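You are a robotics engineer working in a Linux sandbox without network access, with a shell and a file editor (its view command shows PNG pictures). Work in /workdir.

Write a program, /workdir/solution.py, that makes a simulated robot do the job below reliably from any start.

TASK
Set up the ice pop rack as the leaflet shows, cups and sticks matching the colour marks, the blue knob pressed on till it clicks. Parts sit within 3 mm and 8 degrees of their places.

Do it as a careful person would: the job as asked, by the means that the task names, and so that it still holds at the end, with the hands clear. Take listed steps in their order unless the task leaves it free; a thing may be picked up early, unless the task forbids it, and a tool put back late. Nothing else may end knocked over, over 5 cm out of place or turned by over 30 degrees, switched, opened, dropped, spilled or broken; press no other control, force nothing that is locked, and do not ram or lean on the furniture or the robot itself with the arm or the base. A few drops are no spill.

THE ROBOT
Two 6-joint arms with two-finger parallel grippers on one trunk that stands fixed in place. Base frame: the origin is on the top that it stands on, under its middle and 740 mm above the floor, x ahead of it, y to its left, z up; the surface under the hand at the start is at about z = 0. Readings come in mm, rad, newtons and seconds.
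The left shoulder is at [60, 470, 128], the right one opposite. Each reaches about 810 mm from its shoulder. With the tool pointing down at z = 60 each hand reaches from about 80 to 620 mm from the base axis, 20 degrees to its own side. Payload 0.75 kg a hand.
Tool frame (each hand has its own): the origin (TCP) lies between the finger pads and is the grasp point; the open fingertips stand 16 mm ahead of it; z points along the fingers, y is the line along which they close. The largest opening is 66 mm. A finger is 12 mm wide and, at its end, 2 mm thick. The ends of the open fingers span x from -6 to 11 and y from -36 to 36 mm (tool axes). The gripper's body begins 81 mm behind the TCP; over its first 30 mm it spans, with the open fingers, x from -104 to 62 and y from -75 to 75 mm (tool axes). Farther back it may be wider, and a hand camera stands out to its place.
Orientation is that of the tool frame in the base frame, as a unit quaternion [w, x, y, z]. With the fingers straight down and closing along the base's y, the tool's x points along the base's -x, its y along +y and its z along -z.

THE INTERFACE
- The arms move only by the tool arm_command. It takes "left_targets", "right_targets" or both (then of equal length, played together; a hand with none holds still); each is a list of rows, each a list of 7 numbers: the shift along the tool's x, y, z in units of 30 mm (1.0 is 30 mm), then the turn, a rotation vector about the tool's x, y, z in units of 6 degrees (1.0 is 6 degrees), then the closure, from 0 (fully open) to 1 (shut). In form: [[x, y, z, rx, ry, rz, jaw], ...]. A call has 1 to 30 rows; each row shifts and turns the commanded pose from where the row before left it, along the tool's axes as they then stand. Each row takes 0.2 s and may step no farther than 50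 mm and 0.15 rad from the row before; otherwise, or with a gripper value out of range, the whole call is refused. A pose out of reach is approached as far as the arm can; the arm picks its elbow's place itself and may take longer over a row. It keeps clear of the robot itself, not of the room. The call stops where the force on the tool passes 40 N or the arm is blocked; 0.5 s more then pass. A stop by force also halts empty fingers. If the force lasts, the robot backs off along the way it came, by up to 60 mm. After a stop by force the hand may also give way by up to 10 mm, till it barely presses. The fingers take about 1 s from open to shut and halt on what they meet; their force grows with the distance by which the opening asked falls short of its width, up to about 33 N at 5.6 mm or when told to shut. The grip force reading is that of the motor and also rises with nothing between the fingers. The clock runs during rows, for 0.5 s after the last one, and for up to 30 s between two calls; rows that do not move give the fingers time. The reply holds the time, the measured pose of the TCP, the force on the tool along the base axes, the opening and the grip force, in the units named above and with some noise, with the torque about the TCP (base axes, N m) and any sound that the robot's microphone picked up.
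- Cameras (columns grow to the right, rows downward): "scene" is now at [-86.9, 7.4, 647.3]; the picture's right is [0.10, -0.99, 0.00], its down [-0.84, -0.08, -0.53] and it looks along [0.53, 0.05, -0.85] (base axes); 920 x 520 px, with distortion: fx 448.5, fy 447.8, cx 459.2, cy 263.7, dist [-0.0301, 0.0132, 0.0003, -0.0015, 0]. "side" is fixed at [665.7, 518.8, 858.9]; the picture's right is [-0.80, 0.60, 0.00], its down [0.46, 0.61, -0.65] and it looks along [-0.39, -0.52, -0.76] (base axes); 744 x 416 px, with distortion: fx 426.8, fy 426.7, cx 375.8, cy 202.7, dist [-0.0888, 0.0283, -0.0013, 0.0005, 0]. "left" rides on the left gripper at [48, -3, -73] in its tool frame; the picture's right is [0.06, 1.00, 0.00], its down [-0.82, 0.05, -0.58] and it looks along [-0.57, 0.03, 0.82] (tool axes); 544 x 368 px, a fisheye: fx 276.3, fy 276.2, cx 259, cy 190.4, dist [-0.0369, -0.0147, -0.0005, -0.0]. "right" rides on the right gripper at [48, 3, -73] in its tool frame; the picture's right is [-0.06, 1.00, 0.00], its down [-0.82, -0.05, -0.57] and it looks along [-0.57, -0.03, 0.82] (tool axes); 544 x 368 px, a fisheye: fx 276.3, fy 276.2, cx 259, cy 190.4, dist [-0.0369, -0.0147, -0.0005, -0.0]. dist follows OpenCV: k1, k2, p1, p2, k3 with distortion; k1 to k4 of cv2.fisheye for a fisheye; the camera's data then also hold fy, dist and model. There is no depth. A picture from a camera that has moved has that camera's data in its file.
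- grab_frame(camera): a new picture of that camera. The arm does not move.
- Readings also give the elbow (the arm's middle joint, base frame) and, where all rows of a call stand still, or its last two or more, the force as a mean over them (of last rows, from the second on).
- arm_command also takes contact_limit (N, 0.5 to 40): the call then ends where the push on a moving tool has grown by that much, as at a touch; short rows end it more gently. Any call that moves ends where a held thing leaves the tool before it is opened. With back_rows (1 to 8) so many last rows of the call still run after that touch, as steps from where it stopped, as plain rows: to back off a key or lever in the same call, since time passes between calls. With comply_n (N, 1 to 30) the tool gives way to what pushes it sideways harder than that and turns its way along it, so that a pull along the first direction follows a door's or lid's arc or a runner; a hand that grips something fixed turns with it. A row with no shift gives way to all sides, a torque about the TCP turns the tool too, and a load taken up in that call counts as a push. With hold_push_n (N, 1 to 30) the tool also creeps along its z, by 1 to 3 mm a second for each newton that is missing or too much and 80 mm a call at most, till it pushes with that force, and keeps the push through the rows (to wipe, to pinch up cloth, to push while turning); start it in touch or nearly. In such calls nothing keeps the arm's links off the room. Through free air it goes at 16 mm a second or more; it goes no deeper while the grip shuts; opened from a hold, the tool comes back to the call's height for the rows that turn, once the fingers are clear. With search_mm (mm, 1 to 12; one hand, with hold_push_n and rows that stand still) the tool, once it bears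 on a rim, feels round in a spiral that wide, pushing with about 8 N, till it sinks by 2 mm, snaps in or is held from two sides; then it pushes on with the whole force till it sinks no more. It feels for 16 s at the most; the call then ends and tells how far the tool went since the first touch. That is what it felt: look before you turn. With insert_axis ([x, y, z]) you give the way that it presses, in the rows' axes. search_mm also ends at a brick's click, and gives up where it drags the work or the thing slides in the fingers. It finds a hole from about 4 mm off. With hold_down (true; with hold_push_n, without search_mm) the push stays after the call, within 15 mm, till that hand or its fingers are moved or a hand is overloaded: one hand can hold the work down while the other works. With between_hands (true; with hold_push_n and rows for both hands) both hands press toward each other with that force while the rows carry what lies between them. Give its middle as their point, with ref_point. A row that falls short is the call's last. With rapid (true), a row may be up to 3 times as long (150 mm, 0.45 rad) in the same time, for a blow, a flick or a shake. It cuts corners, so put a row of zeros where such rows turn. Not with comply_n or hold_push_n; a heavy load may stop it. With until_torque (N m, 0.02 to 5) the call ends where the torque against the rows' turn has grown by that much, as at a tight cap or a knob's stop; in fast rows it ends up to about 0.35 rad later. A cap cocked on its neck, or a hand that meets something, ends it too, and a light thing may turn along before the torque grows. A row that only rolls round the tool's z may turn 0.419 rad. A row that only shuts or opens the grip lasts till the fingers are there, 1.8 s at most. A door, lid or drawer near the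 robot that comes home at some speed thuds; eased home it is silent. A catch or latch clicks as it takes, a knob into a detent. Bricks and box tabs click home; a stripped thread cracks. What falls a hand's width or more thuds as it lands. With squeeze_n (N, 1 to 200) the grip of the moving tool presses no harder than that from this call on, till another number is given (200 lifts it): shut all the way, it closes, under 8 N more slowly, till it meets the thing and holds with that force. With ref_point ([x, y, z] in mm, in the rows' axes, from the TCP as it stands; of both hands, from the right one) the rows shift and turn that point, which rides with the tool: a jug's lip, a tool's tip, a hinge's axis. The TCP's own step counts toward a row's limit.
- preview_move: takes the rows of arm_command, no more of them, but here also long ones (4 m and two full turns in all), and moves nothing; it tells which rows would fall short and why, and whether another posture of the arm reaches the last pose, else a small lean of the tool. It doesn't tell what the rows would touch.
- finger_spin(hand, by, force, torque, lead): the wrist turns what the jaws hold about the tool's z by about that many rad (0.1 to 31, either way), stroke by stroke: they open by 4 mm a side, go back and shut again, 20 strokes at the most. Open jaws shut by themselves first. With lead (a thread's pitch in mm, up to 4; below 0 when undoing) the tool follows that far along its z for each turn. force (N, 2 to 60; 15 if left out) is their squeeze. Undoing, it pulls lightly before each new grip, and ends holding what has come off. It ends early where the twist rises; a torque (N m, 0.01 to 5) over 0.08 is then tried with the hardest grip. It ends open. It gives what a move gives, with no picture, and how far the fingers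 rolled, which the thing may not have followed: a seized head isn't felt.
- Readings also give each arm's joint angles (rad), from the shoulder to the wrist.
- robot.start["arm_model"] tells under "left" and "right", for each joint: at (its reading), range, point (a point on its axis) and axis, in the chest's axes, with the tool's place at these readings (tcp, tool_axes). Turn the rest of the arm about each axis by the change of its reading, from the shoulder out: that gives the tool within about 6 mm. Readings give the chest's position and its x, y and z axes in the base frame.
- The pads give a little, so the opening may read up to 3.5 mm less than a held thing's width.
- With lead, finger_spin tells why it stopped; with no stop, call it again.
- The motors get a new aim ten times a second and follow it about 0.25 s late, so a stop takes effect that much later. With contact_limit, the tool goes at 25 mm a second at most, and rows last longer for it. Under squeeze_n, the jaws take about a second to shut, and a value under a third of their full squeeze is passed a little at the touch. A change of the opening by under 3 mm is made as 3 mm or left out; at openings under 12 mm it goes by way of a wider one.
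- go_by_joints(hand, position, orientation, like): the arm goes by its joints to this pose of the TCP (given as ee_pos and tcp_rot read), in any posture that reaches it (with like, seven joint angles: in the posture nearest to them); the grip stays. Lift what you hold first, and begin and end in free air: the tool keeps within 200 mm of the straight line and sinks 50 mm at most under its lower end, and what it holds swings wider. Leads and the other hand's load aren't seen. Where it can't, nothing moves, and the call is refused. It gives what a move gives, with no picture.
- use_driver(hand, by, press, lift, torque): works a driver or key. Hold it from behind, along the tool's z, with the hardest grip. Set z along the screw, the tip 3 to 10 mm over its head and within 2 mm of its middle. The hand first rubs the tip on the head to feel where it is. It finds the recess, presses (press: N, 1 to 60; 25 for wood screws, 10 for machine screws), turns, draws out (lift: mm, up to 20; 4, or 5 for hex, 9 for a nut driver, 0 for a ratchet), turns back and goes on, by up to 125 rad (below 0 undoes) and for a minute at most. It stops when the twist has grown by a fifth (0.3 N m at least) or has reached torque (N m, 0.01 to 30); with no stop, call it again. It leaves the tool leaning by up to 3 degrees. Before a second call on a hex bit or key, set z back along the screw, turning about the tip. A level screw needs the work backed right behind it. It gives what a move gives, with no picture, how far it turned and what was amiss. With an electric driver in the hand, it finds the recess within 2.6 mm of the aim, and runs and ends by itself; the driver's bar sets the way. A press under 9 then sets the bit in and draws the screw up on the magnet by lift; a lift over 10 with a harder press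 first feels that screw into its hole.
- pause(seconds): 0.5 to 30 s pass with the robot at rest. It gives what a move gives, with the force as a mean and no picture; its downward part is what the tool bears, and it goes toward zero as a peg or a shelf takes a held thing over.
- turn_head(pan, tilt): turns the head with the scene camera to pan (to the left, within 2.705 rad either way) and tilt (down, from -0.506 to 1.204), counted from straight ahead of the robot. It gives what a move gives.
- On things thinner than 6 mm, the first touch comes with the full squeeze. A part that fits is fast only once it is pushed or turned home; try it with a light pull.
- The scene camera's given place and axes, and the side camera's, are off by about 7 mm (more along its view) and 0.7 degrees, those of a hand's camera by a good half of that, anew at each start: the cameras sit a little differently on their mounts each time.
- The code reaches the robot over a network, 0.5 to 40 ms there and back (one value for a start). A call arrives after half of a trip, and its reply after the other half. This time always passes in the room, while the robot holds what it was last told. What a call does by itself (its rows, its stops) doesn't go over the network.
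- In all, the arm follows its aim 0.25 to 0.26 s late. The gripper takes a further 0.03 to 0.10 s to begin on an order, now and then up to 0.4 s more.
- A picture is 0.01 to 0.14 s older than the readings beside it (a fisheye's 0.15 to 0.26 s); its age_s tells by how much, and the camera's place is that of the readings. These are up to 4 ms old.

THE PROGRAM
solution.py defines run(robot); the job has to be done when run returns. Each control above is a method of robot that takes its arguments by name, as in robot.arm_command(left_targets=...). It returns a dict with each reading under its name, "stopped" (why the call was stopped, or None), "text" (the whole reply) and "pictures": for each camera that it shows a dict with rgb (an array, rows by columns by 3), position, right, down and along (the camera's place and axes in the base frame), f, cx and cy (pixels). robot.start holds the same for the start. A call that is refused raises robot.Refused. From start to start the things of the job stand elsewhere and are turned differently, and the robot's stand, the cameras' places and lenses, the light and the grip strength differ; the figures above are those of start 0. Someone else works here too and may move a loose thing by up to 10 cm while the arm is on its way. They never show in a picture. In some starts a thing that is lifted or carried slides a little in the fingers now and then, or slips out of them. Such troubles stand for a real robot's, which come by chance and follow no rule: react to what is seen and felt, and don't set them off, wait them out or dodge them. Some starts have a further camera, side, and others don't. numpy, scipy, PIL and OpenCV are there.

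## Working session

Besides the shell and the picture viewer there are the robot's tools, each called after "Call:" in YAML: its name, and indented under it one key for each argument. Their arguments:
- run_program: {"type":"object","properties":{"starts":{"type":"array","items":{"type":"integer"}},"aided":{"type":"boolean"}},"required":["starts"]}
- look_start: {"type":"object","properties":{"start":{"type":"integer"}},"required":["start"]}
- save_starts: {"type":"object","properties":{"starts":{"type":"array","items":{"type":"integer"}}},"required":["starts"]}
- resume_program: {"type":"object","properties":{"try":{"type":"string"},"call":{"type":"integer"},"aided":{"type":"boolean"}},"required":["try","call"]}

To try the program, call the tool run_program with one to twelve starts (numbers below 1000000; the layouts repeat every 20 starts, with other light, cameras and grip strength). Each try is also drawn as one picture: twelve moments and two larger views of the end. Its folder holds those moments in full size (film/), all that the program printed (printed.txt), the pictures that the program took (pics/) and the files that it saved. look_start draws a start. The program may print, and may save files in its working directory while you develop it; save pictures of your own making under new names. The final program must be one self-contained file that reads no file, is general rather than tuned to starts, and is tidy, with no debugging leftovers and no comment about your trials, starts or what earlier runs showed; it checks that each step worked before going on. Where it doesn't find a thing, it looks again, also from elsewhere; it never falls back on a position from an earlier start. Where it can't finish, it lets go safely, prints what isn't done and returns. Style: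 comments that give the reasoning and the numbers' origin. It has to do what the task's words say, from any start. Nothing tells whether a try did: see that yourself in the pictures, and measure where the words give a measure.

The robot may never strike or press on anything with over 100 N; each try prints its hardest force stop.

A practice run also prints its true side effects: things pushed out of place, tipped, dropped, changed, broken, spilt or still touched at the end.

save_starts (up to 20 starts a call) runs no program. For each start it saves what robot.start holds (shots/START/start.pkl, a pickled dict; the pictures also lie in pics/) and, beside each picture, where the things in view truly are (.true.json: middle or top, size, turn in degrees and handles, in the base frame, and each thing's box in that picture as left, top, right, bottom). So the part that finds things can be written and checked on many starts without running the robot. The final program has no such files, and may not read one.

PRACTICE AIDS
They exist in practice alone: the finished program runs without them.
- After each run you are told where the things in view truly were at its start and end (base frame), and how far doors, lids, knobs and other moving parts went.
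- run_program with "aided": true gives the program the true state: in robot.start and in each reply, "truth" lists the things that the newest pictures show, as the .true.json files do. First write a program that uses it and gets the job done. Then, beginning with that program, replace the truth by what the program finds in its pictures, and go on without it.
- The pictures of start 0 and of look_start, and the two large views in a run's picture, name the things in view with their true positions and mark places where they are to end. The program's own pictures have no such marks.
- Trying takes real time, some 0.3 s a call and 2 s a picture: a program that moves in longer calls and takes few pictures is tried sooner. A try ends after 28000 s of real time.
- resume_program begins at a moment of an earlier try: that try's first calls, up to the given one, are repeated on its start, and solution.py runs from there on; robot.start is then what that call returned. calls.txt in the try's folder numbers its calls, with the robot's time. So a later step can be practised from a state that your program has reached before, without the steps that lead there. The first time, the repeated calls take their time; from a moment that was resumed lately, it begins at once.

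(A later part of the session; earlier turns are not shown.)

```bash
cd /workdir; cat src/40_fit* src/50_world*
```

```text
# ---------------------------------------------------------------- fitting shapes to pictures

# A shape as a picture should show it: `seen` and the poses in `covers` are in the camera's frame.
Sight = collections.namedtuple("Sight", "view shape seen covers colour")


def sight(view, shape, T, covers=(), colour=None, camera=None):
    """A sight from poses in the base frame. The covers stay put in the picture if another camera pose is tried."""
    back = inv(view.T)
    return Sight(view, shape, (back if camera is None else inv(camera)) @ T, [(s, back @ C) for s, C in covers], colour)


class Edges:
    """The edge points of a shape that a picture should show, and the picture's edges within `reach` pixels of each."""

    def __init__(self, sight, reach):
        view, shape, seen, covers, colour = sight
        index, outline = shape.edges_seen_from(inv(seen)[:3, 3])
        there = apply(seen, shape.points[index])
        keep = view.shows(view.lens(there), 4) & (there[:, 2] > 5)
        for other, T in covers:
            if keep.any():
                keep[keep] = ~other.hides(inv(T)[:3, 3], apply(inv(T), there[keep]))
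        index, outline, there = index[keep], outline[keep], there[keep]
        self.view, self.points, self.outline = view, shape.points[index], outline
        self.start = view.lens(there)
        run = view.lens(there + shape.steps[index] @ seen[:3, :3].T) - self.start
        outward = view.lens(there + 0.1 * shape.outward[index] @ seen[:3, :3].T) - self.start
        along = unit(run)
        self.normal = along[:, ::-1] * [1, -1]
        self.normal *= np.where((self.normal * outward).sum(1) < 0, -1, 1)[:, None]
        # An edge's error is alike over a dozen pixels, so that many make one measurement.
        self.worth = np.minimum(norm(run, axis=1) / 12, 1)
        steps = np.arange(-reach - 2, reach + 2.1, 0.5)
        self.peak = self.offset = np.zeros((0, len(steps) - 8))
        if not len(index):
            return
        lines = self.start[:, None] + steps[:, None] * self.normal[:, None]
        profile = sum(sample(view.tone, lines + s * along[:, None]) for s in (-1.5, 0, 1.5)) / 3
        strength = norm(profile[:, 4:-2] - profile[:, 2:-4], axis=2)
        before, here, after = strength[:, :-2], strength[:, 1:-1], strength[:, 2:]
        is_peak = (here >= before) & (here > after) & view.shows(lines[:, 4:-4])
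        self.offset = steps[4:-4] + is_peak * 0.25 * (after - before) / np.maximum(2 * here - before - after, 1e-6)
        # Grain and texture give slopes of 1 to 4 grey levels a pixel, the more the brighter it is.
        faint = 2.5 + 0.025 * norm(profile[:, 4:-4], axis=2)
        self.peak = is_peak * here ** 2 / (here ** 2 + faint ** 2)
        if shape is GUIDE_HOLES:
            # Far holes are two pixels wide. That it gets darker into a hole keeps its two rims apart.
            self.peak *= (profile[:, 5:-3] - profile[:, 3:-5]).sum(2) < 0
        elif colour:
            # An outline lies where the colour ends. Colours wash out at grazing angles, so the rest still counts a little.
            share = sample(view.paint(colour), lines)
            inside, outside = share[:, :-8], share[:, 8:]
            self.peak *= 0.25 + 0.75 * np.where(outline[:, None], inside * (1 - 0.6 * outside), np.maximum(inside, outside))

    def moved(self, seen):
        return ((self.view.lens(apply(seen, self.points)) - self.start) * self.normal).sum(1)

    def choose(self, seen, spread):
        """For each point the likeliest picture edge, and how well it agrees (0 to 1)."""
        miss = self.offset - self.moved(seen)[:, None]
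        belief = self.peak * np.exp(-0.5 * (miss / spread) ** 2)
        best = np.arange(len(miss)), belief.argmax(1)
        return self.offset[best], belief[best]

    def share(self, seen):
        return self.choose(seen, 1.0)[1] @ self.worth / (self.worth.sum() + 0.5)


Fit = collections.namedtuple("Fit", "x spread shares")


def fit(sights, spread, reaches=(8, 3), start=None):
    """Adjust numbers x till the edges of sights(x) lie on the pictures' edges. x is held to zero with the
    covariance or standard deviations `spread`. Gives x, its covariance and each sight's share of found edges."""
    spread = np.array(spread, float)
    prior = np.linalg.inv(spread) if spread.ndim == 2 else np.diag(spread ** -2.0)
    x = np.zeros(len(prior)) if start is None else np.array(start, float)
    for reach in reaches:
        sets = [Edges(s, reach) for s in sights(x)]

        def moved(x):
            return np.concatenate([e.moved(s.seen) for e, s in zip(sets, sights(x))])

        J = np.column_stack([moved(x + d) / 1e-4 for d in 1e-4 * np.eye(len(x))])
        worth = np.concatenate([e.worth for e in sets]) / 0.5 ** 2   # an edge is good to half a pixel
        for blur in np.geomspace(reach / 2, max(reach / 6, 0.8), 5):
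            goal, belief = (np.concatenate(c) for c in zip(*[e.choose(s.seen, blur) for e, s in zip(sets, sights(x))]))
            weighted = J.T * worth * belief
            information = weighted @ J + prior
            x += np.linalg.solve(information, weighted @ (goal - moved(x)) - prior @ x)
    return Fit(x, np.linalg.inv(information), [e.share(s.seen) for e, s in zip(sets, sights(x))])


def search_and_fit(sights, spread, draws=2500, tries=4):
    """Like fit, for a start that may be far off: draw x by chance, and fit the draws that meet most edges."""
    spread = np.array(spread, float)
    rng = np.random.default_rng(0)
    xs = rng.multivariate_normal(np.zeros(len(spread)), spread if spread.ndim == 2 else np.diag(spread ** 2), draws)
    xs *= rng.uniform(0.3, 1.3, (draws, 1))
    score, zero = np.zeros(draws), np.zeros(len(spread))
    nearby = [sights(d) for d in 1e-4 * np.eye(len(spread))]
    for k, s in enumerate(sights(zero)):
        e = Edges(s, 1)
        some = rng.permutation(len(e.points))[:150]
        if len(some):
            there = apply(s.seen, e.points[some])
            J = np.array([apply(other[k].seen, e.points[some]) - there for other in nearby]) / 1e-4
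            pixels = s.view.lens(there + np.tensordot(xs, J, 1))
            soft = cv2.GaussianBlur(s.view.tone, (0, 0), 1.5)
            slope = norm(sample(soft, pixels + e.normal[some]) - sample(soft, pixels - e.normal[some]), axis=2)
            met = slope / (slope + 8)
            if s.colour:
                met *= 0.3 + sample(s.view.paint(s.colour), pixels - 3 * e.normal[some])
            score += met @ e.worth[some] * len(e.points) / len(some)
    starts = [zero, *xs[np.argsort(-score)[:tries]]]
    return max((fit(sights, spread, (10, 5, 3), x) for x in starts), key=lambda f: sum(f.shares))


def varied(T, d, about):
    """T shifted by d[:3] and turned by d[3:] round its own point `about`, both in the axes that T is given in."""
    centre = apply(T, about)
    return pose(centre) @ nudge(d) @ pose(-centre) @ T


# How a shape meets a colour. In pixels: `whole` is its area, `shown` the part that is not hidden, and `gain` the
# colour that it takes in less what it lacks or leaves just outside. `quality` (up to 1) leaves out the blurred border.
Match = collections.namedtuple("Match", "whole shown gain quality")


class Patch:
    """A square of a picture on a grid of up to 81 x 81 rays: where a colour shows, and how far off the known
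    things are. Pixels that are not `free` belong to another thing of that colour and tell nothing."""

    def __init__(self, view, colour, free, centre, half, covers):
        self.view, self.eye = view, view.T[:3, 3]
        self.step = max(1.0, half / 40)
        self.size = 2 * int(half / self.step) + 1
        self.corner = centre - self.step * (self.size // 2)
        pixels = self.corner + self.step * np.stack(np.meshgrid(*2 * [np.arange(self.size)]), -1)
        self.counts = view.shows(pixels) & (sample(free.astype(np.float32), pixels) > 0.5)
        self.paint = sample(view.paint(colour), pixels) * self.counts
        self.rays = view.rays(pixels)
        self.depth = np.full((self.size, self.size), np.inf)
        for shape, T in covers:
            self.depth = np.minimum(self.depth, self.depths(shape, T))

    def depths(self, shape, T):
        to_middle = apply(T, shape.middle) - self.eye
        near = norm(np.cross(self.rays, to_middle), axis=1) < shape.radius
        depths = np.full(len(self.rays), np.inf)
        if near.any():
            depths[near] = shape.ray_entry(apply(inv(T), self.eye), self.rays[near] @ T[:3, :3]).min(1)
        return depths.reshape(self.size, self.size)

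    def match(self, shape, T):
        depths = self.depths(shape, T)
        shown = (depths < self.depth + 2) & self.counts
        whole = np.isfinite(depths)
        gain = (2 * self.paint[shown] - 1).sum() - self.paint[grown(shown, 2) & ~whole].sum()
        core = shown & ~grown(~whole | (depths > self.depth + 2), 1)
        rim = grown(shown, 3) & ~grown(whole, 1) & self.counts
        quality = self.paint[core].sum() / (core.sum() + 1) - self.paint[rim].sum() / (rim.sum() + 1)
        return Match(*self.step ** 2 * np.array([whole.sum(), shown.sum(), gain]), quality)

    def slide(self, shape, T, reach):
        """Shift the shape on its level, by up to `reach` pixels, to where its outline takes in most colour.
        Gives the gain in pixels and the pose."""
        middle = apply(T, shape.middle)
        corners = ((self.view.pixels(apply(T, shape.corners)) - self.corner) / self.step * 4).astype(np.int32)
        outline = np.zeros((self.size, self.size), np.float32)
        for piece in np.split(corners, np.cumsum([len(p) for p in shape.pieces[:-1]])):
            cv2.fillConvexPoly(outline, cv2.convexHull(piece), 1, shift=2)
        value = self.paint - (1 - self.paint) * self.counts * (self.depth > norm(middle - self.eye))
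        n = max(1, int(reach / self.step))
        gain = cv2.matchTemplate(np.pad(value.astype(np.float32), n), outline, cv2.TM_CCORR)
        by = np.array(cv2.minMaxLoc(gain)[3]) - n
        there = self.view.on_level(self.view.pixels(middle) + by * self.step, middle[2])[0]
        return gain.max() * self.step ** 2, shifted(T, there - middle)


# ---------------------------------------------------------------- what stands where

class Unfinished(Exception):
    """The job cannot be carried on."""


class Thing:
    def __init__(self, kind, colour, T=None):
        self.kind, self.colour = kind, colour
        self.T = T            # None while it is not known, or in a hand
        self.held = False
        self.home = None      # its seat, once it has been seen to sit there

    def __str__(self):
        return f"the {self.colour} {self.kind.name}" if self.colour in POP_COLOURS else f"the {self.kind.name}"

    @property
    def middle(self):
        return apply(self.T, self.kind.hull.middle)

    @property
    def body(self):
        return self.kind.hull, self.T


# A guess is `likely` if it is a socket's pose, or one in which the thing was last seen.
Guess = collections.namedtuple("Guess", "kind T rarity likely")


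def is_near(view, kind, T, pixel):
    return norm(view.pixels(T[:3, 3]) - pixel) < (kind.hull.radius + 12) * view.scale(T[:3, 3])


class World:
    def __init__(self):
        self.rack, self.leaflet = Thing(RACK, "pale"), Thing(LEAFLET, "pale")
        self.guide, self.battens, self.knob = Thing(GUIDE, "pale"), Thing(BATTENS, "wood"), Thing(KNOB, "blue")
        self.rests = [Thing(kind, "wood") for kind in 2 * (CUP_REST, STICK_REST)]
        self.pops = [Thing(kind, colour) for kind in (CUP, STICK) for colour in 2 * POP_COLOURS]
        self.loose = self.rests + [self.guide] + self.pops + [self.knob]
        self.marks = []       # the colour of the mark at each of SLOTS
        self.setbacks = []    # poses of the tool at which the present step has failed
        self.table = None     # the table's edges, as rows of outward normal and offset

    def known(self, but=()):
        return [t for t in [self.rack, self.leaflet, self.battens] + self.loose if t.T is not None and t not in but]

    def bodies(self, but=()):
        return [t.body for t in self.known(but)]

    def inside_table(self, points):
        """How far within the table's edges points lie."""
        return -(np.asarray(points)[..., :2] @ self.table[:, :2].T + self.table[:, 2]).max(-1)

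    def is_indoors(self, tool):
        """Whether a hand is well over the table from fingertips to wrist; walls stand at two of its edges."""
        return (self.inside_table(apply(tool, [(0, 0, -80), (0, 0, -HAND)])) > (110, 45)).all()

    def bad_luck(self, tool):
        """A cost that makes the next try come from another side, where glare or a bad angle spoilt the last."""
        return sum(2.5 * np.exp(-(far / 40) ** 2 - (turn / (20 * DEG)) ** 2) for far, turn in (gap(tool, T) for T in self.setbacks))

    def sockets(self, kind, but=()):
        """The holders and poses in which a part of this kind could be standing, and none is known to."""
        found = [(holder, holder.T @ pose((0, y, z))) for holder in self.known(but) if tilt(holder.T) < 10 * DEG
                 for part, y, z in SOCKETS.get(holder.kind, ()) if part is kind]
        return [(holder, T) for holder, T in found
                if not any(t.kind is kind and norm(t.T[:3, 3] - T[:3, 3]) < 15 for t in self.known(but))]

    def settled(self, thing):
        """Where a thing has to be, given what bears it. A picture may put it some mm into that, which is more
        than the fingers have to spare."""
        for _, T in self.sockets(thing.kind, [thing]):
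            if norm(T[:3, 3] - thing.T[:3, 3]) < 12 and tilt(thing.T) < 7 * DEG:
                return thing.kind.nearest(T, thing.T)
        bodies = [(thing.kind.hull, shifted(thing.T, lift * UP)) for lift in range(9)]
        bodies = [body for body in bodies if lowest([body]) > -0.5] or bodies[-1:]
        return next((body for body in bodies if clearance([body], self.bodies([thing]), 0) > -0.5), bodies[0])[1]

    # ---- the fixed things, from a picture of the whole table

    def find_table(self, view):
        mask = cv2.morphologyEx(view.table.astype(np.uint8), cv2.MORPH_OPEN, np.ones((9, 9), np.uint8))
        _, labels, stats, _ = cv2.connectedComponentsWithStats(mask)
        v, u = np.nonzero((labels > 0) & (stats[labels, 4] > 1500) & (np.indices(mask.shape) % 4 == 0).all(0))
        self.table = ConvexHull(view.on_level(np.c_[u, v], 0)[:, :2]).equations

    def find_rack(self, view):
        """Look for a row of six colour marks, two of each colour, with grey between and around them."""
        pop = cv2.GaussianBlur(sum(view.paint(c) for c in POP_COLOURS), (0, 0), 1.5)
        marks = np.array([(-34.7, y, -7) for y in SLOTS])
        around = np.array([(-34.7, 0, -7), (-34.7, 135, -7), (-34.7, -135, -7), *(marks + (0, 0, -22))])
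        places = np.array(list(itertools.product(range(120, 620, 5), range(-380, 380, 5), [DECK]))).reshape(100, -1, 3)
        tries = []
        for yaw in np.arange(-40, 41, 2.5) * DEG:
            on, off = ([sample(pop, view.pixels(places + p)) for p in ps @ rot_z(yaw).T] for ps in (marks, around))
            score = np.sum(on, 0) - np.sum(off, 0)
            tries.append((score.max(), pose(places.reshape(-1, 3)[score.argmax()], rot_z(yaw))))
        for _, T in sorted(tries, key=lambda t: -t[0])[:5]:
            found = fit(lambda d: [sight(view, RACK.shape, varied(T, d, (0, 0, 0)), view.covers)],
                        [10, 10, 8, 0.012, 0.012, 0.04], (6, 4, 3))
            T = varied(T, found.x, (0, 0, 0))
            shares = np.array([sample(view.paint(c), view.pixels(apply(T, marks))[None])[0] for c in POP_COLOURS])
            colours = [POP_COLOURS[i] for i in shares.argmax(0)]
            if found.shares[0] > 0.5 and shares.max(0).min() > 0.3 and sorted(colours) == sorted(2 * POP_COLOURS):
                self.marks = colours
                self.rack.T = pose(view.on_level(view.pixels(T[:3, 3]), DECK)[0], rot_z(heading(T[:, 0])))
                return True
        return False

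    def find_leaflet(self, view):
        """The leaflet is the big pale board behind the rack."""
        hidden = grown(view.silhouette(view.covers + [self.rack.body]), 2)
        pale = cv2.GaussianBlur(view.paint("pale"), (0, 0), 2)
        value = np.pad(((2 * pale - 1) * ~hidden).astype(np.float32)[1:-1, 1:-1], 1)
        face = np.array([(148 * h, y, 257 * h) for h in np.linspace(0.03, 0.97, 9) for y in np.linspace(-200, 200, 13)])
        places = np.array(list(itertools.product(range(60, 460, 10), range(-300, 300, 10), [-DECK])))
        places = apply(self.rack.T, places)[:, None]
        tries = []
        for yaw in np.arange(-30, 31, 5) * DEG:
            score = sample(value, view.pixels(places + face @ rot_z(yaw).T)).sum(1)
            tries.append((score.max(), pose(places[score.argmax(), 0], rot_z(yaw))))
        fits = [(fit(lambda d: [sight(view, LEAFLET.shape, varied(T, d, (0, 0, 0)), view.covers, "pale")],
                     [20, 20, 2, 0.005, 0.01, 0.1], (16, 8, 4)), T) for _, T in sorted(tries, key=lambda t: -t[0])[:3]]
        found, T = max(fits, key=lambda f: f[0].shares[0])
        if found.shares[0] > 0.35:
            self.leaflet.T = varied(T, found.x, (0, 0, 0))
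        return self.leaflet.T is not None

    # ---- the loose things, from any picture

    def free_pixels(self, view, colour, but=()):
        """Where a colour would be news: over the table, off the robot, and off the known things that have it.
        The floor's tiles are red too."""
        alike = [t.body for t in self.known(but) if t.colour == colour and t.kind is not BATTENS]
        alike += [(MARK.hull, self.rack.T @ pose((0, y, 0))) for y, c in zip(SLOTS, self.marks) if c == colour]
        taken = view.silhouette(alike)
        if self.guide.home and colour in POP_COLOURS:
            # The guide hides the cups and marks under it, and a stick may stand in front of them.
            hiding = ~grown(view.silhouette([self.guide.body]) == 0, 3)
            taken[hiding] = view.silhouette([b for b in alike if b[1][2, 3] > self.guide.T[2, 3]])[hiding]
        over_table = cv2.resize((self.inside_table(view.ground) > 25).astype(np.uint8), (view.width, view.height))
        return (over_table > 0) & ~(grown(taken, 2) | view.robot)

    def covers(self, view, but=()):
        return view.covers + [(t.kind.shape if t.kind is GUIDE else t.kind.hull, t.T) for t in self.known(but)]

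    def refine(self, view, kind, T, colour, but=(), loosely=False):
        """Fit a guessed pose to the edges. Unless `loosely`, the thing is held to that level and tilt."""
        if tilt(T) < 7 * DEG and not loosely:
            T = pose(T[:3, 3], rot_z(heading(T[:, 0])))
        middle, eye = apply(T, kind.hull.middle), view.T[:3, 3]
        sightline = unit(middle - eye)
        covers = [(s, C) for s, C in self.covers(view, but)
                  if norm(np.cross(apply(C, s.middle) - eye, sightline)) < s.radius + kind.hull.radius + 10]
        # From as far as the head a thing's height can't be told from its distance.
        spread = [8, 8, 10, 0.25, 0.25, 0.25] if loosely else [8, 8, 2.5 if view.fisheye else 0.1, 0.01, 0.01, 0.2]
        reach = int(np.clip(6 * view.scale(middle), 4, 12))
        found = fit(lambda d: [sight(view, kind.shape, varied(T, d, kind.hull.middle), covers, colour)],
                    spread, (reach, (reach + 3) // 2, 3))
        return varied(T, found.x, kind.hull.middle), found.shares[0]

    def guesses(self, view, kind, pixel):
        """The ways in which a thing of this kind could be standing or lying so as to show at that pixel."""
        for _, T in self.sockets(kind):
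            if is_near(view, kind, T, pixel):
                yield Guess(kind, T, 0, True)
        tops = [t for t in self.known() if tilt(t.T) < 10 * DEG and t.kind is not LEAFLET and len(kind.lies) > 1]
        grounds = [(0.0, None)] + [(t.T[2, 3], t) for t in tops] + [(14.0, None)] * (kind is GUIDE)
        for (R, rarity), (level, ground) in itertools.product(kind.lies, grounds):
            height = apply(kind.resting(R, (0, 0), level), kind.hull.middle)[2]
            xy = view.on_level(pixel, height)[0, :2]
            if ground and (np.abs(apply(inv(ground.T), [*xy, level])[:2]) > ground.kind.hull.half[:2] + 10).any():
                continue
            if self.inside_table(xy) > 0:
                span = 2 * np.pi / kind.spins if abs(R[2, 2]) > 0.999 else 2 * np.pi
                for yaw in np.arange(0, span - 0.01, (7.5 if kind.hull.radius > 100 else 15) * DEG if span > 1 else 1):
                    yield Guess(kind, kind.resting(rot_z(yaw) @ R, xy, level), rarity + bool(ground), False)

    def explain(self, view, colour, kinds, free, pixel, hints):
        """The kind and pose that best explain the colour round a pixel, or None."""
        guesses = [g for kind in kinds for g in self.guesses(view, kind, pixel)]
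        guesses += [g for g in hints if g.kind in kinds and is_near(view, g.kind, g.T, pixel)]
        if not guesses:
            return None
        radius = max(g.kind.hull.radius * view.scale(g.T[:3, 3]) for g in guesses[::7])
        patch = Patch(view, colour, free, pixel, 1.5 * radius + 4, self.covers(view))
        slid = []
        for g in guesses:
            gain, T = patch.slide(g.kind.hull, g.T, 8 * view.scale(g.T[:3, 3]) if g.likely else 0.7 * radius)
            slid.append((gain, g._replace(T=T)))
        shortlist, taken = [], collections.Counter()
        for _, g in sorted(slid, key=lambda s: -s[0]):
            group = g.kind, g.likely, round(g.T[2, 3]), round(g.T[2, 2], 2)
            taken[group] += 1
            if taken[group] <= 3 and (g.likely or clearance([(g.kind.hull, g.T)], self.bodies(), 0) > -9):
                shortlist.append(g)

        def best(some, count):
            return sorted(some, key=lambda g: -patch.match(g.kind.hull, g.T).gain * (1 - 0.04 * g.rarity))[:count]

        # Sliding misleads where most of a part is sunk in a holder, so the likely guesses get a try as they are.
        results = []
        for g in best(shortlist, 5) + best([g for g in guesses if g.likely], 2):
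            T, share = self.refine(view, g.kind, g.T, colour, loosely=view.fisheye and g.rarity > 1 or 0.8 < g.T[2, 2] < 0.99)
            results.append((patch.match(g.kind.hull, T), share, g._replace(T=T)))
        most = max((m.shown * m.quality for m, _, _ in results), default=0) + 1
        results = [(m.gain / most + 0.7 * share - 0.04 * g.rarity, g) for m, share, g in results
                   if m.quality > min(0.6, 1.2 - share) and m.shown > max(25, 0.2 * m.whole) and share > 0.25]
        return max(results, key=lambda r: r[0])[1] if results else None

    def search(self, view, colour, reach, hints):
        """Look for the missing things of one colour, no farther than `reach` from the camera."""
        tried = np.zeros((view.height, view.width), bool)
        for _ in range(16):
            missing = [t for t in self.loose if t.colour == colour and t.T is None and not t.held]
            if not missing:
                return
            free = self.free_pixels(view, colour)
            news = ((view.paint(colour) > 0.5) & free & ~tried).astype(np.uint8)
            count, labels, stats, centres = cv2.connectedComponentsWithStats(cv2.erode(news, np.ones((2, 2), np.uint8)))
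            spots = [i for i in range(1, count) if stats[i, 4] > 15 and self.may_hold_a_thing(view, centres[i], reach)]
            if not spots:
                return
            spot = max(spots, key=lambda i: stats[i, 4])
            found = self.explain(view, colour, {t.kind: t for t in missing}, free, centres[spot], hints)
            if found:
                next(t for t in missing if t.kind is found.kind).T = found.T
            else:
                tried |= grown(labels == spot, 2)

    def may_hold_a_thing(self, view, pixel, reach):
        """Whether a ray gets down to the parts' height over the table within reach, without meeting the leaflet first."""
        eye, back = view.T[:3, 3], inv(self.leaflet.T)
        points = eye + np.arange(40, min(reach, 1500), 20)[:, None] * view.rays(pixel)
        points = points[(points[:, 2] > 0) & (points[:, 2] < 110) & (self.inside_table(points) > 0)]
        return len(points) > 0 and not LEAFLET.hull.hides(apply(back, eye), apply(back, points)).all()

    def recheck(self, view, thing):
        """Follow a known thing by up to a centimetre; forget it where the picture shows that it is gone.
        Gives whether it was seen."""
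        hull, scale, pixel = thing.kind.hull, view.scale(thing.middle), view.pixels(thing.middle)
        if not view.shows(pixel) or apply(inv(view.T), thing.middle)[2] < 20:
            return False
        patch = Patch(view, thing.colour, self.free_pixels(view, thing.colour, [thing]), pixel,
                      (hull.radius + 14) * scale + 4, self.covers(view, [thing]))
        before = patch.match(hull, thing.T)
        if before.shown < max(25, 0.3 * before.whole):
            return False
        loosely = view.fisheye and 0.4 < thing.T[2, 2] < 0.995
        T, _ = max((self.refine(view, thing.kind, T, thing.colour, [thing], loosely)
                    for T in (thing.T, patch.slide(hull, thing.T, 10 * scale)[1])), key=lambda f: f[1])
        after = patch.match(hull, T)
        if max(before.quality, after.quality) < 0.55:
            thing.T = None
        elif after.quality > max(before.quality - 0.05, 0.55):
            thing.T = T
        return thing.T is not None

    def update(self, view, reach=np.inf, hints=()):
        """Bring the loose things within `reach` of the camera up to date."""
        for colour in ("wood", "pale") + POP_COLOURS + ("blue",):
            for thing in self.loose:
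                if (thing.colour == colour and thing.T is not None and not thing.home
                        and norm(thing.middle - view.T[:3, 3]) < reach):
                    self.recheck(view, thing)
            self.search(view, colour, reach, hints)
        guide = self.guide.T
        if guide is not None and abs(guide[2, 3] - 22) < 6 and tilt(guide) < 5 * DEG:
            self.battens.T = pose((*guide[:2, 3], 14), rot_z(heading(guide[:, 0])))

    def seek(self, view, thing):
        """Find a thing afresh from close by. Someone may have moved it, and from afar it may have been mistaken."""
        hint = Guess(thing.kind, thing.T, 0 if tilt(thing.T) < 7 * DEG else 1.5, True)
        thing.T = None
        self.update(view, 260, [hint])
```

```bash
cd /workdir; cat src/60_arm* src/70_plan*
```

```text
# ---------------------------------------------------------------- moving a soft arm

STIFFNESS = np.array([60, 200, 500, 40, 150, 10])   # of the joints in N m a radian, from pushes at several reaches


class Slipped(Exception):
    """The part has left the fingers."""


def jacobian(hand, q, point):
    """Shift of a point of the tool and turn of the tool, in the base axes, for a radian at each joint."""
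    T = tool_at(hand, q)
    return np.column_stack([miss(T, tool_at(hand, q + d), point) / 1e-5 for d in 1e-5 * np.eye(6)])


def miss(T, goal, point):
    return np.r_[apply(goal, point) - apply(T, point), Rotation.from_matrix(goal[:3, :3] @ T[:3, :3].T).as_rotvec()]


class Lag:
    """How far each joint's aim has to lead the joint, which friction and the arm's weight hold back.

    The lead is weights . (1, load, way, way * |load|), with way = +-1 as the joint turns. It differs from
    start to start, so a Kalman filter learns the weights; it begins with those of test moves, in mrad."""
    WEIGHTS = [(0, 0, 2, 0), (8, -22, 5, 12), (3, -8, 7, 0), (0, 0, 4, 0), (0, 0, 5, 0), (0, 0, 3.5, 0)]
    SPREADS = [(3, 1, 1, 1), (12, 25, 3, 4), (8, 20, 3, 3), (3, 20, 2, 3), (4, 30, 2, 5), (3, 1, 2, 1)]
    SCATTER = np.array([1.0, 1.5, 2.0, 3.0, 3.0, 3.0]) / 1000   # of where a joint comes to rest

    def __init__(self, hand):
        self.hand = hand
        self.weights = np.array(self.WEIGHTS) / 1000
        self.spread = np.array([np.diag(np.square(s)) for s in np.array(self.SPREADS) / 1000])

    def terms(self, q, way):
        load = -jacobian(self.hand, q, (0, 0, -100))[2] / 500
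        return np.c_[np.ones(6), load, way, way * np.abs(load)]

    def lead(self, q, way):
        return (self.weights * self.terms(q, way)).sum(1)

    def learn(self, q, way, lead):
        for j, terms in enumerate(self.terms(q, way)):
            if way[j]:
                self.spread[j] += np.diag([0.7, 0, 0.4, 0]) ** 2 * self.SCATTER[j] ** 2
                gain = self.spread[j] @ terms / (terms @ self.spread[j] @ terms + self.SCATTER[j] ** 2)
                self.weights[j] += gain * (lead[j] - self.weights[j] @ terms)
                self.spread[j] -= np.outer(gain, terms @ self.spread[j])


class Arm:
    """One arm. `angles` are as read, `q` and `tool` as they truly are, and `aim` is what the motors were told."""

    def __init__(self, robot, hand):
        self.robot, self.hand = robot, hand
        self.offsets, self.mount, self.lag = np.zeros(6), camera_mount(hand), Lag(hand)
        self.jaw = 0.0
        self.load = self.grip = None   # the thing in the fingers, and its pose in the tool's frame
        self.width = 0.0               # the opening with which it was taken
        self.drift = np.zeros(3)       # how far off its place this hand's camera has lately seen the rack
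        self.clicked = False
        self.read(robot.start)
        self.aim, self.adrift = self.angles, True

    def read(self, reply):
        self.reply = reply
        self.angles, self.opening = joints_read(self.hand, reply), reply[self.hand + "_width"]
        self.lift = reply[self.hand + "_contact_force"][2]
        self.clicked |= any(word in str(reply.get("heard")) for word in ("snap", "click"))

    @property
    def q(self):
        return self.angles + self.offsets

    @property
    def tool(self):
        return tool_at(self.hand, self.q)

    def bodies(self, q=None, opening=None):
        q = self.q if q is None else q
        own = arm_bodies(self.hand, q, self.opening if opening is None else opening)
        return own + ([(self.load.kind.hull, own[0][1] @ self.grip)] if self.load else [])

    def send(self, aims, **options):
        """Give the motors these aims, a row for each, or more where one would be too long.
        Gives whether the rows ran to their end."""
        chain = [self.aim]
        for aim in aims:
            far, turn = gap(tool_at(self.hand, chain[-1]), tool_at(self.hand, aim))
            chain += list(np.linspace(chain[-1], aim, 2 + int(max(far / 45, turn / 0.135)))[1:])
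        poses = [tool_at(self.hand, aim) for aim in chain]
        rows = [[*(as_nudge(inv(a) @ b) / np.repeat([30, 6 * DEG], 3)).tolist(), self.jaw] for a, b in zip(poses, poses[1:])]
        for first in range(0, len(rows), 30):
            self.read(self.robot.arm_command(**{self.hand + "_targets": rows[first:first + 30]}, **options))
            stopped = self.reply["stopped"]
            self.aim = chain[min(first + 30, len(rows))]
            if stopped:
                note("stop", stopped)  #D
                self.aim, self.adrift = self.angles, True
            if self.load and self.opening < self.width - 6:
                raise Slipped
            if stopped:
                return False
        return True

    def anchor(self):
        """Rows are steps from the last aim, which a stop leaves unsure; this gives the arm an outright one."""
        if self.adrift:
            T = tool_at(self.hand, self.aim)
            turn = np.roll(Rotation.from_matrix(T[:3, :3]).as_quat(), 1)
            with contextlib.suppress(self.robot.Refused):
                self.read(self.robot.go_by_joints(hand=self.hand, position=T[:3, 3].tolist(), orientation=turn.tolist(),
                                                  like=list(self.reply[self.hand + "_joint angles"])))
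                self.adrift = False

    def aim_for(self, q, way, held):
        """The aim that takes each joint to q going that way. One with no way keeps its aim, and its friction holds it."""
        return np.where(way != 0, q - self.offsets + self.lag.lead(q, way), held)

    def follow(self, path):
        """Take the joints through a list of true angles."""
        self.anchor()
        path = np.vstack([self.q, path])
        ways = np.sign(np.diff(path, axis=0)) * (np.abs(path - path[0]).max(0) > Lag.SCATTER / 3)
        aims = [self.aim]
        for q, way in zip(path, [ways[0], *ways]):
            aims.append(self.aim_for(q, way, aims[-1]))
        done = self.send(aims[1:] + aims[-1:])
        if done:
            self.lag.learn(self.q, ways[-1], self.aim - self.angles)
        return done

    def glide(self, T, stride=15.0):
        """Move the tool straight to T, by `stride` mm a row."""
        far, turn = gap(self.tool, T)
        shares = np.linspace(0, 1, 2 + int(max(far / stride, turn / 0.06)))[1:]
        path = [joints_for(self.hand, between(self.tool, T, s)) for s in shares]
        return min(map(leeway, path)) > -0.04 and self.follow(path)

    def feel(self, T, stride, push=7.0):
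        """Move the tool straight down to T, `stride` mm a call, till something holds it back. Gives whether it got there."""
        start, far = self.tool, gap(self.tool, T)[0]
        way = unit(T[:3, 3] - start[:3, 3])
        return self.grope(lambda s: joints_for(self.hand, shifted(between(start, T, min(s / far, 1)), max(s - far, 0) * way)),
                          way, far, stride, push)

    def dip(self, by):
        """Like feel, but by the shoulder alone, and with the first 9 mm in one go. Friction keeps the other joints
        where they are, so the tool strays by half a mm, not by three; and its arc is nearly upright, since the work
        lies about as high as the shoulder."""
        start = self.q
        return self.grope(lambda s: swung(self.hand, start, -s), -UP, by, 4, 7, along=5)

    def grope(self, track, way, far, stride, push, along=0.0):
        """Follow track(mm) -> angles till the tool has gone `far` along `way`, or bears `push` N more, or trails by 9 mm.
        The robot's own stop at a touch is of no use here: each joint that turns round changes the force read by
        up to 25 N. Only its upward part stays steady on the way down, at 4 to 10 N."""
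        self.anchor()
        start, q, got, calm = self.tool[:3, 3], self.q, 0.0, 10.0
        # A joint that is to stay is aimed at the middle of its friction's band, where it is safest from jolts.
        held = self.angles + self.lag.lead(q, np.zeros(6))
        while got < far - 0.5:
            along += np.clip(far - got, 1, stride)
            goal = track(along)
            ways = np.sign(goal - q) * (np.abs(goal - q) > Lag.SCATTER / 5)
            if not self.send([self.aim_for(q + share * (goal - q), ways, held) for share in (0.3, 0.7, 1)]):
                return False
            q, held = np.where(ways != 0, goal, q), self.aim
            got, calm = (self.tool[:3, 3] - start) @ way, min(calm, max(self.lift, 4))
            note("feel", along, got, far, self.tool[:3, 3] - start, self.reply[self.hand + "_contact_force"])  #D
            if along > got + 9 or self.lift > calm + push:
                break
        return got >= far - 0.5

    def trim(self, T, point, tolerance, tries=4):
        """Bring a point of the tool and the tool's turn to T, within tolerances along and about the base axes.
        Each joint that moves adds its own scatter, so only those move that are worth it."""
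        for _ in range(tries):
            error = miss(self.tool, T, point) / tolerance
            if np.abs(error).max() < 1:
                return True
            J = jacobian(self.hand, self.q, point) / np.array(tolerance)[:, None]
            options = []
            for used in itertools.product((0, 1), repeat=6):
                step = np.linalg.lstsq(J * used, error, rcond=None)[0] * used
                options.append((norm(J @ step - error) ** 2 + norm(J * used * Lag.SCATTER) ** 2 / 2, step))
            step = min(options, key=lambda o: o[0])[1]
            if not step.any() or leeway(self.q + step) < -0.04 or not self.follow([self.q + step]):
                break
        return np.abs(miss(self.tool, T, point) / tolerance).max() < 1

    def press(self, limit):
        """Push straight down till something clicks or the force read passes `limit`, and ease off again.
        Each joint is a spring of its own, so an aim that is merely lower would push outward nearly as hard as down.
        Instead each joint's aim is moved by what its share of the load bends it."""
        aim, bend = self.aim, -jacobian(self.hand, self.q, PAD)[2] / 1000 / STIFFNESS
        for force in range(8, 70, 4):
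            if self.clicked or self.lift > limit:
                break
            if not self.send([aim + force * bend]):
                return
            note("press", force, self.tool[:3, 3], self.reply[self.hand + "_contact_force"], self.reply[self.hand + "_torque"], (self.aim - self.angles) * 1000)  #D
        self.send([aim])

    def set_jaws(self, opening):
        self.jaw = float(1 - min(opening, WIDEST) / WIDEST)
        self.send([self.aim])


# ---------------------------------------------------------------- choosing grasps and ways

# `tool` is the tool's pose in the part's frame. `lean` turns it about the line along which the fingers close,
# from straight above the part; where it is positive the hand camera is underneath.
Grasp = collections.namedtuple("Grasp", "tool width opening lean cost")


def grasps(kind, holds):
    """Each hold is (closing axis, width, z of the faces' middle, how far the tips pass that, cost)."""
    found = []
    for (axis, width, z, depth, cost), lean in itertools.product(holds, range(-170, 181, 10)):
        closing = np.eye(3)[axis]
        R = np.column_stack([np.cross(closing, -UP), closing, -UP]) @ rot_y(-lean * DEG)
        tool = pose(z * UP + depth * R[:, 2] - R @ PAD, R)
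        if clearance([(PALM, tool)], [(kind.hull, np.eye(4))]) > 0:
            found.append(Grasp(tool, width, min(width + 14, WIDEST), lean * DEG, cost))
    return found


# The tips stop short of a flange's or a handle's lower edge, since that comes to lie on the rack.
GRASPS = {CUP: grasps(CUP, [(0, 52, -5.5, 3, 0), (1, 32, -5.5, 3, 0.8), (0, 39, -52, 2, 2), (1, 19, -52, 2, 2)]),
          STICK: grasps(STICK, [(0, 24, -14, 6, 0), (0, 24, -14, 3, 0.5), (0, 24, -14, 0, 1.5), (1, 12, -12, 4, 1.5),
                                (0, 10.8, -45, 3, 3), (0, 10.8, -70, 3, 3.5)]),
          KNOB: grasps(KNOB, [(0, 26, -5.7, 6, 0), (0, 26, -5.7, 2, 1), (0, 17, -19, 2, 2)]),
          GUIDE: grasps(GUIDE, [(0, 56, -4, 7, 0), (0, 56, -4, 2.5, 1)])}
STANDOFF = 55.0   # from here the hand camera sees a part whole, between the open fingers
PARKED = np.array([0.0, -0.57, 2.09, 0.0, 1.62, 0.0])   # folded over its foot, out of the scene camera's way

# One carry: the poses of the tool as it takes the part, and of the part as it is let go.
Carry = collections.namedtuple("Carry", "arm grasp tool place end cost")


def backed_off(tool, by):
    return tool @ pose((0, 0, -by))


def awkwardness(hand, tool, rise):
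    """What it costs to work at a pose, coming along the fingers or from `rise` above; infinite out of reach.
    Near a straight elbow half a mm takes 20 mrad at the joints, and the arm gets jerky."""
    lean = np.arccos(np.clip(-tool[2, 2], -1, 1))
    if lean > 65 * DEG or abs(tool[2, 1]) > 0.6:
        return np.inf
    q = joints_for(hand, tool)
    room, elbow = leeway(q), q[2]
    for other in (backed_off(tool, STANDOFF), shifted(tool, rise * UP)):
        there = joints_for(hand, other)
        room, elbow = min(room, leeway(there)), min(elbow, there[2])
        if room < 0.06 or np.abs(there - q).max() > 1.2:
            return np.inf
    return ((lean / (40 * DEG)) ** 4 + 2 * max(0.3 - room, 0) + 12 * max(0.9 - elbow, 0) ** 2
            + 0.1 * abs(q[5]) + 0.2 * abs(q[3]))


class Place:
    """A pose in which a part stands or could be put down, and what each grasp costs there."""

    def __init__(self, world, thing, T, holder=None, penalty=0.0):
        self.world, self.kind, self.T, self.holder, self.penalty = world, thing.kind, T, holder, penalty
        self.others = world.bodies([thing]) + [(STAND, np.eye(4))]
        # `rise` takes the part's foot 12 mm over all that lies beside it.
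        foot = apply(T, thing.kind.hull.probes)
        near = [apply(B, b.probes) for b, B in world.bodies([thing, world.leaflet])]
        near = np.vstack(near)
        near = near[(near[:, :2] > foot[:, :2].min(0) - 8).all(1) & (near[:, :2] < foot[:, :2].max(0) + 8).all(1)]
        self.rise = max(near[:, 2].max(initial=0) + 12 - foot[:, 2].min(), 30)
        self.reached, self.cleared = {}, {}

    def reachable(self, arm):
        """{index of a grasp: [(cost, the part's pose)]} by reach and lean alone."""
        if arm not in self.reached:
            self.reached[arm] = found = {}
            for (i, grasp), T in itertools.product(enumerate(GRASPS[self.kind]), self.kind.alike(self.T)):
                tool = T @ grasp.tool
                cost = awkwardness(arm.hand, tool, self.rise)
                if cost < np.inf and self.world.is_indoors(tool):
                    if self.holder and self.kind is STICK:
                        # The handle hides the blade's tip from a camera above it.
                        cost += np.interp(grasp.lean / DEG, (-20, -10, 10, 35, 45), (6, 2, 0, 0, 4))
                    found.setdefault(i, []).append((cost + self.world.bad_luck(tool), T))
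        return self.reached[arm]

    def cost(self, arm, i):
        """(cost, the part's pose) of grasp i with clearances counted in; the cost is infinite where it collides."""
        if (arm, i) not in self.cleared:
            grasp, best = GRASPS[self.kind][i], (np.inf, None)
            for cost, T in sorted(self.reachable(arm).get(i, ()), key=lambda c: c[0]):
                if cost < best[0]:
                    room = room_for(arm, T @ grasp.tool, grasp.opening, self.others)
                    best = min(best, (cost + 0.25 * max(7 - room, 0) if room > 0.5 else np.inf, T), key=lambda c: c[0])
            self.cleared[arm, i] = best
        return self.cleared[arm, i]


def room_for(arm, tool, opening, others):
    """The least clearance of the open hand at a pose and on its way there."""
    room = 7.0
    for back in (0, 20, STANDOFF):
        bodies = arm_bodies(arm.hand, joints_for(arm.hand, backed_off(tool, back)), opening)[:3]
        room = min(room, 3 * lowest(bodies), clearance(bodies, others, 7))
        if room < 0:
            break
    return room


def best_carry(arms, start, end):
    """The cheapest way to take a part from one place to another in one grip, or None."""
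    if not arms:
        return None
    options = []
    for arm in arms:
        here, there = start.reachable(arm), end.reachable(arm)
        options += [(GRASPS[start.kind][i].cost + min(c for c, _ in here[i]) + min(c for c, _ in there[i]), arm, i)
                    for i in here if i in there]
    best = None
    for bound, arm, i in sorted(options, key=lambda o: o[0]):
        if best and bound >= best.cost:
            break
        grasp, (take, T) = GRASPS[start.kind][i], start.cost(arm, i)
        if take < np.inf:
            put, at = end.cost(arm, i)
            if put < np.inf and (not best or grasp.cost + take + put < best.cost):
                best = Carry(arm, grasp, T @ grasp.tool, end, at, grasp.cost + take + put)
    return best


def free_spots(world, thing, count=5):
    """Places on the table that are well clear of everything, both arms' reach counting for most."""
    grid = np.array(list(itertools.product(range(90, 520, 20), range(-400, 401, 20), [40.0])))
    room = np.minimum(world.inside_table(grid) - 60, STAND.distance(grid) - 30)
    for shape, T in world.bodies([thing]):
        corners = apply(T, shape.corners)[:, :2]
        edges = ConvexHull(corners).equations
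        room = np.minimum(room, (grid[:, :2] @ edges[:, :2].T + edges[:, 2]).max(1))
    reach = np.max([norm(grid - shoulder(hand), axis=1) for hand in SIDES], 0)
    score = np.where(room > thing.kind.hull.half[:2].max() + 22, np.minimum(room, 90) - 0.5 * np.maximum(reach - 540, 0), -np.inf)
    spots = []
    while len(spots) < count and score.max() > -np.inf:
        spots.append(grid[score.argmax(), :2])
        score[norm(grid[:, :2] - spots[-1], axis=1) < 70] = -np.inf
    return spots


def stopovers(world, thing, lying):
    """Places where a part can be put down to be taken anew: standing ones, or lying ones too."""
    kind, places = thing.kind, []
    if kind is STICK:
        # A stick stands only in a slot, and one in a slot of its own colour would be a step out of turn.
        for holder, T in world.sockets(STICK, [thing]):
            y = apply(inv(world.rack.T), T[:3, 3])[1]
            if holder is not world.guide or world.marks[np.abs(np.array(SLOTS) - y).argmin()] != thing.colour:
                places.append(Place(world, thing, T, holder, 1.5))
    for R, rarity in kind.lies if lying else kind.lies[:1]:
        upright = R[2, 2] > 0.999
        if upright or lying and abs(R[2, 2]) < 0.35:
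            span = 2 * np.pi / kind.spins if upright else 2 * np.pi
            for xy, yaw in itertools.product(free_spots(world, thing), np.arange(0, span - 0.01, 30 * DEG)):
                places.append(Place(world, thing, kind.resting(rot_z(yaw) @ R, xy), None, 1 + rarity))
    return places


def best_route(world, arms, thing, goal):
    """The carries that take a part to the goal at least cost, by way of up to two stopovers; or None."""
    def total(route):
        return sum(c.cost + c.place.penalty + 2 for c in route)

    start = Place(world, thing, world.settled(thing))
    direct = best_carry(arms, start, goal)
    routes = [[direct]] if direct else []
    for lying in (False, True):
        if routes and min(map(total, routes)) < (12 if lying else 5.5):
            break
        places = stopovers(world, thing, lying)
        lasts = {p: best_carry(arms, p, goal) for p in places}
        lasts = sorted(((c.cost, p, c) for p, c in lasts.items() if c), key=lambda l: l[0])
        routes += [[first, last] for _, p, last in lasts[:16] if (first := best_carry(arms, start, p))]
        if lying and not routes:
            firsts = sorted((c for p in places if (c := best_carry(arms, start, p))), key=lambda c: c.cost)
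            routes += [[first, second, last] for first in firsts[:12] for _, p, last in lasts[:10]
                       if (second := best_carry(arms, first.place, p))]
    return min(routes, key=total, default=None)


def raised(hand, q, by):
    """The angles that lift the tool straight up as far as the arm can, and by the shoulder alone for the rest."""
    tool = tool_at(hand, q)
    for lift in range(by, 0, -20):
        there = joints_for(hand, shifted(tool, lift * UP))
        if leeway(there) > 0 and np.abs(there - q).max() < 1:
            q, by = there, by - lift
            break
    return swung(hand, q, by)


def way_between(arm, goal, opening, others):
    """Joint angles, a row apart, that take the arm to the goal clear of everything; or None."""
    def state(q):
        bodies = arm.bodies(q, opening)
        bodies = bodies[:3] + bodies[5:]   # the upper arm never comes near anything
        return bodies[0][1][:3, 3], clearance(bodies, others, 25), lowest(bodies)

    def is_clear(q, margin, height):
        # Near its ends the way may be as tight and as low as they are.
        at, room, low = state(q)
        return (room > min(margin, *(r + 0.006 * margin * norm(at - p) for p, r, _ in ends)) - 3
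                and low > min(height, *(z + 0.7 * norm((at - p)[:2]) for p, _, z in ends)) - 8)

    def rows(a, b):
        far, turn = gap(tool_at(arm.hand, a), tool_at(arm.hand, b))
        count = 1 + int(max(far / 32, turn / 0.11, np.abs(b - a).max() / 0.11))
        return list(np.linspace(a, b, count + 1)[1:])

    start = arm.q
    ends = state(start), state(goal)
    folded = np.r_[(start[0] + goal[0]) / 2, PARKED[1:5], (start[5] + goal[5]) / 2]
    vias = [], [folded], [raised(arm.hand, folded, 100)]
    heights = sorted(itertools.product((0, 50, 100, 170), repeat=2), key=sum)
    # A good way keeps 25 mm off what is known, and 110 mm up, over any part that someone may have moved.
    for (margin, height), via, (up, down) in itertools.product(((25, 110), (12, 40)), vias, heights):
        corners = ([start] + [raised(arm.hand, start, up)] * (up > 0) + via
                   + [raised(arm.hand, goal, down)] * (down > 0) + [goal])
        path = [q for a, b in zip(corners, corners[1:]) for q in rows(a, b)]
        if all(is_clear(q, margin, height) for q in path[2::3] + path[::3] + path[1::3]):
            # The last row is cut up so that the arm eases in.
            before = ([start] + path)[-2]
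            return path[:-1] + [before + share * (goal - before) for share in (0.6, 0.9, 1)]
    return None
```

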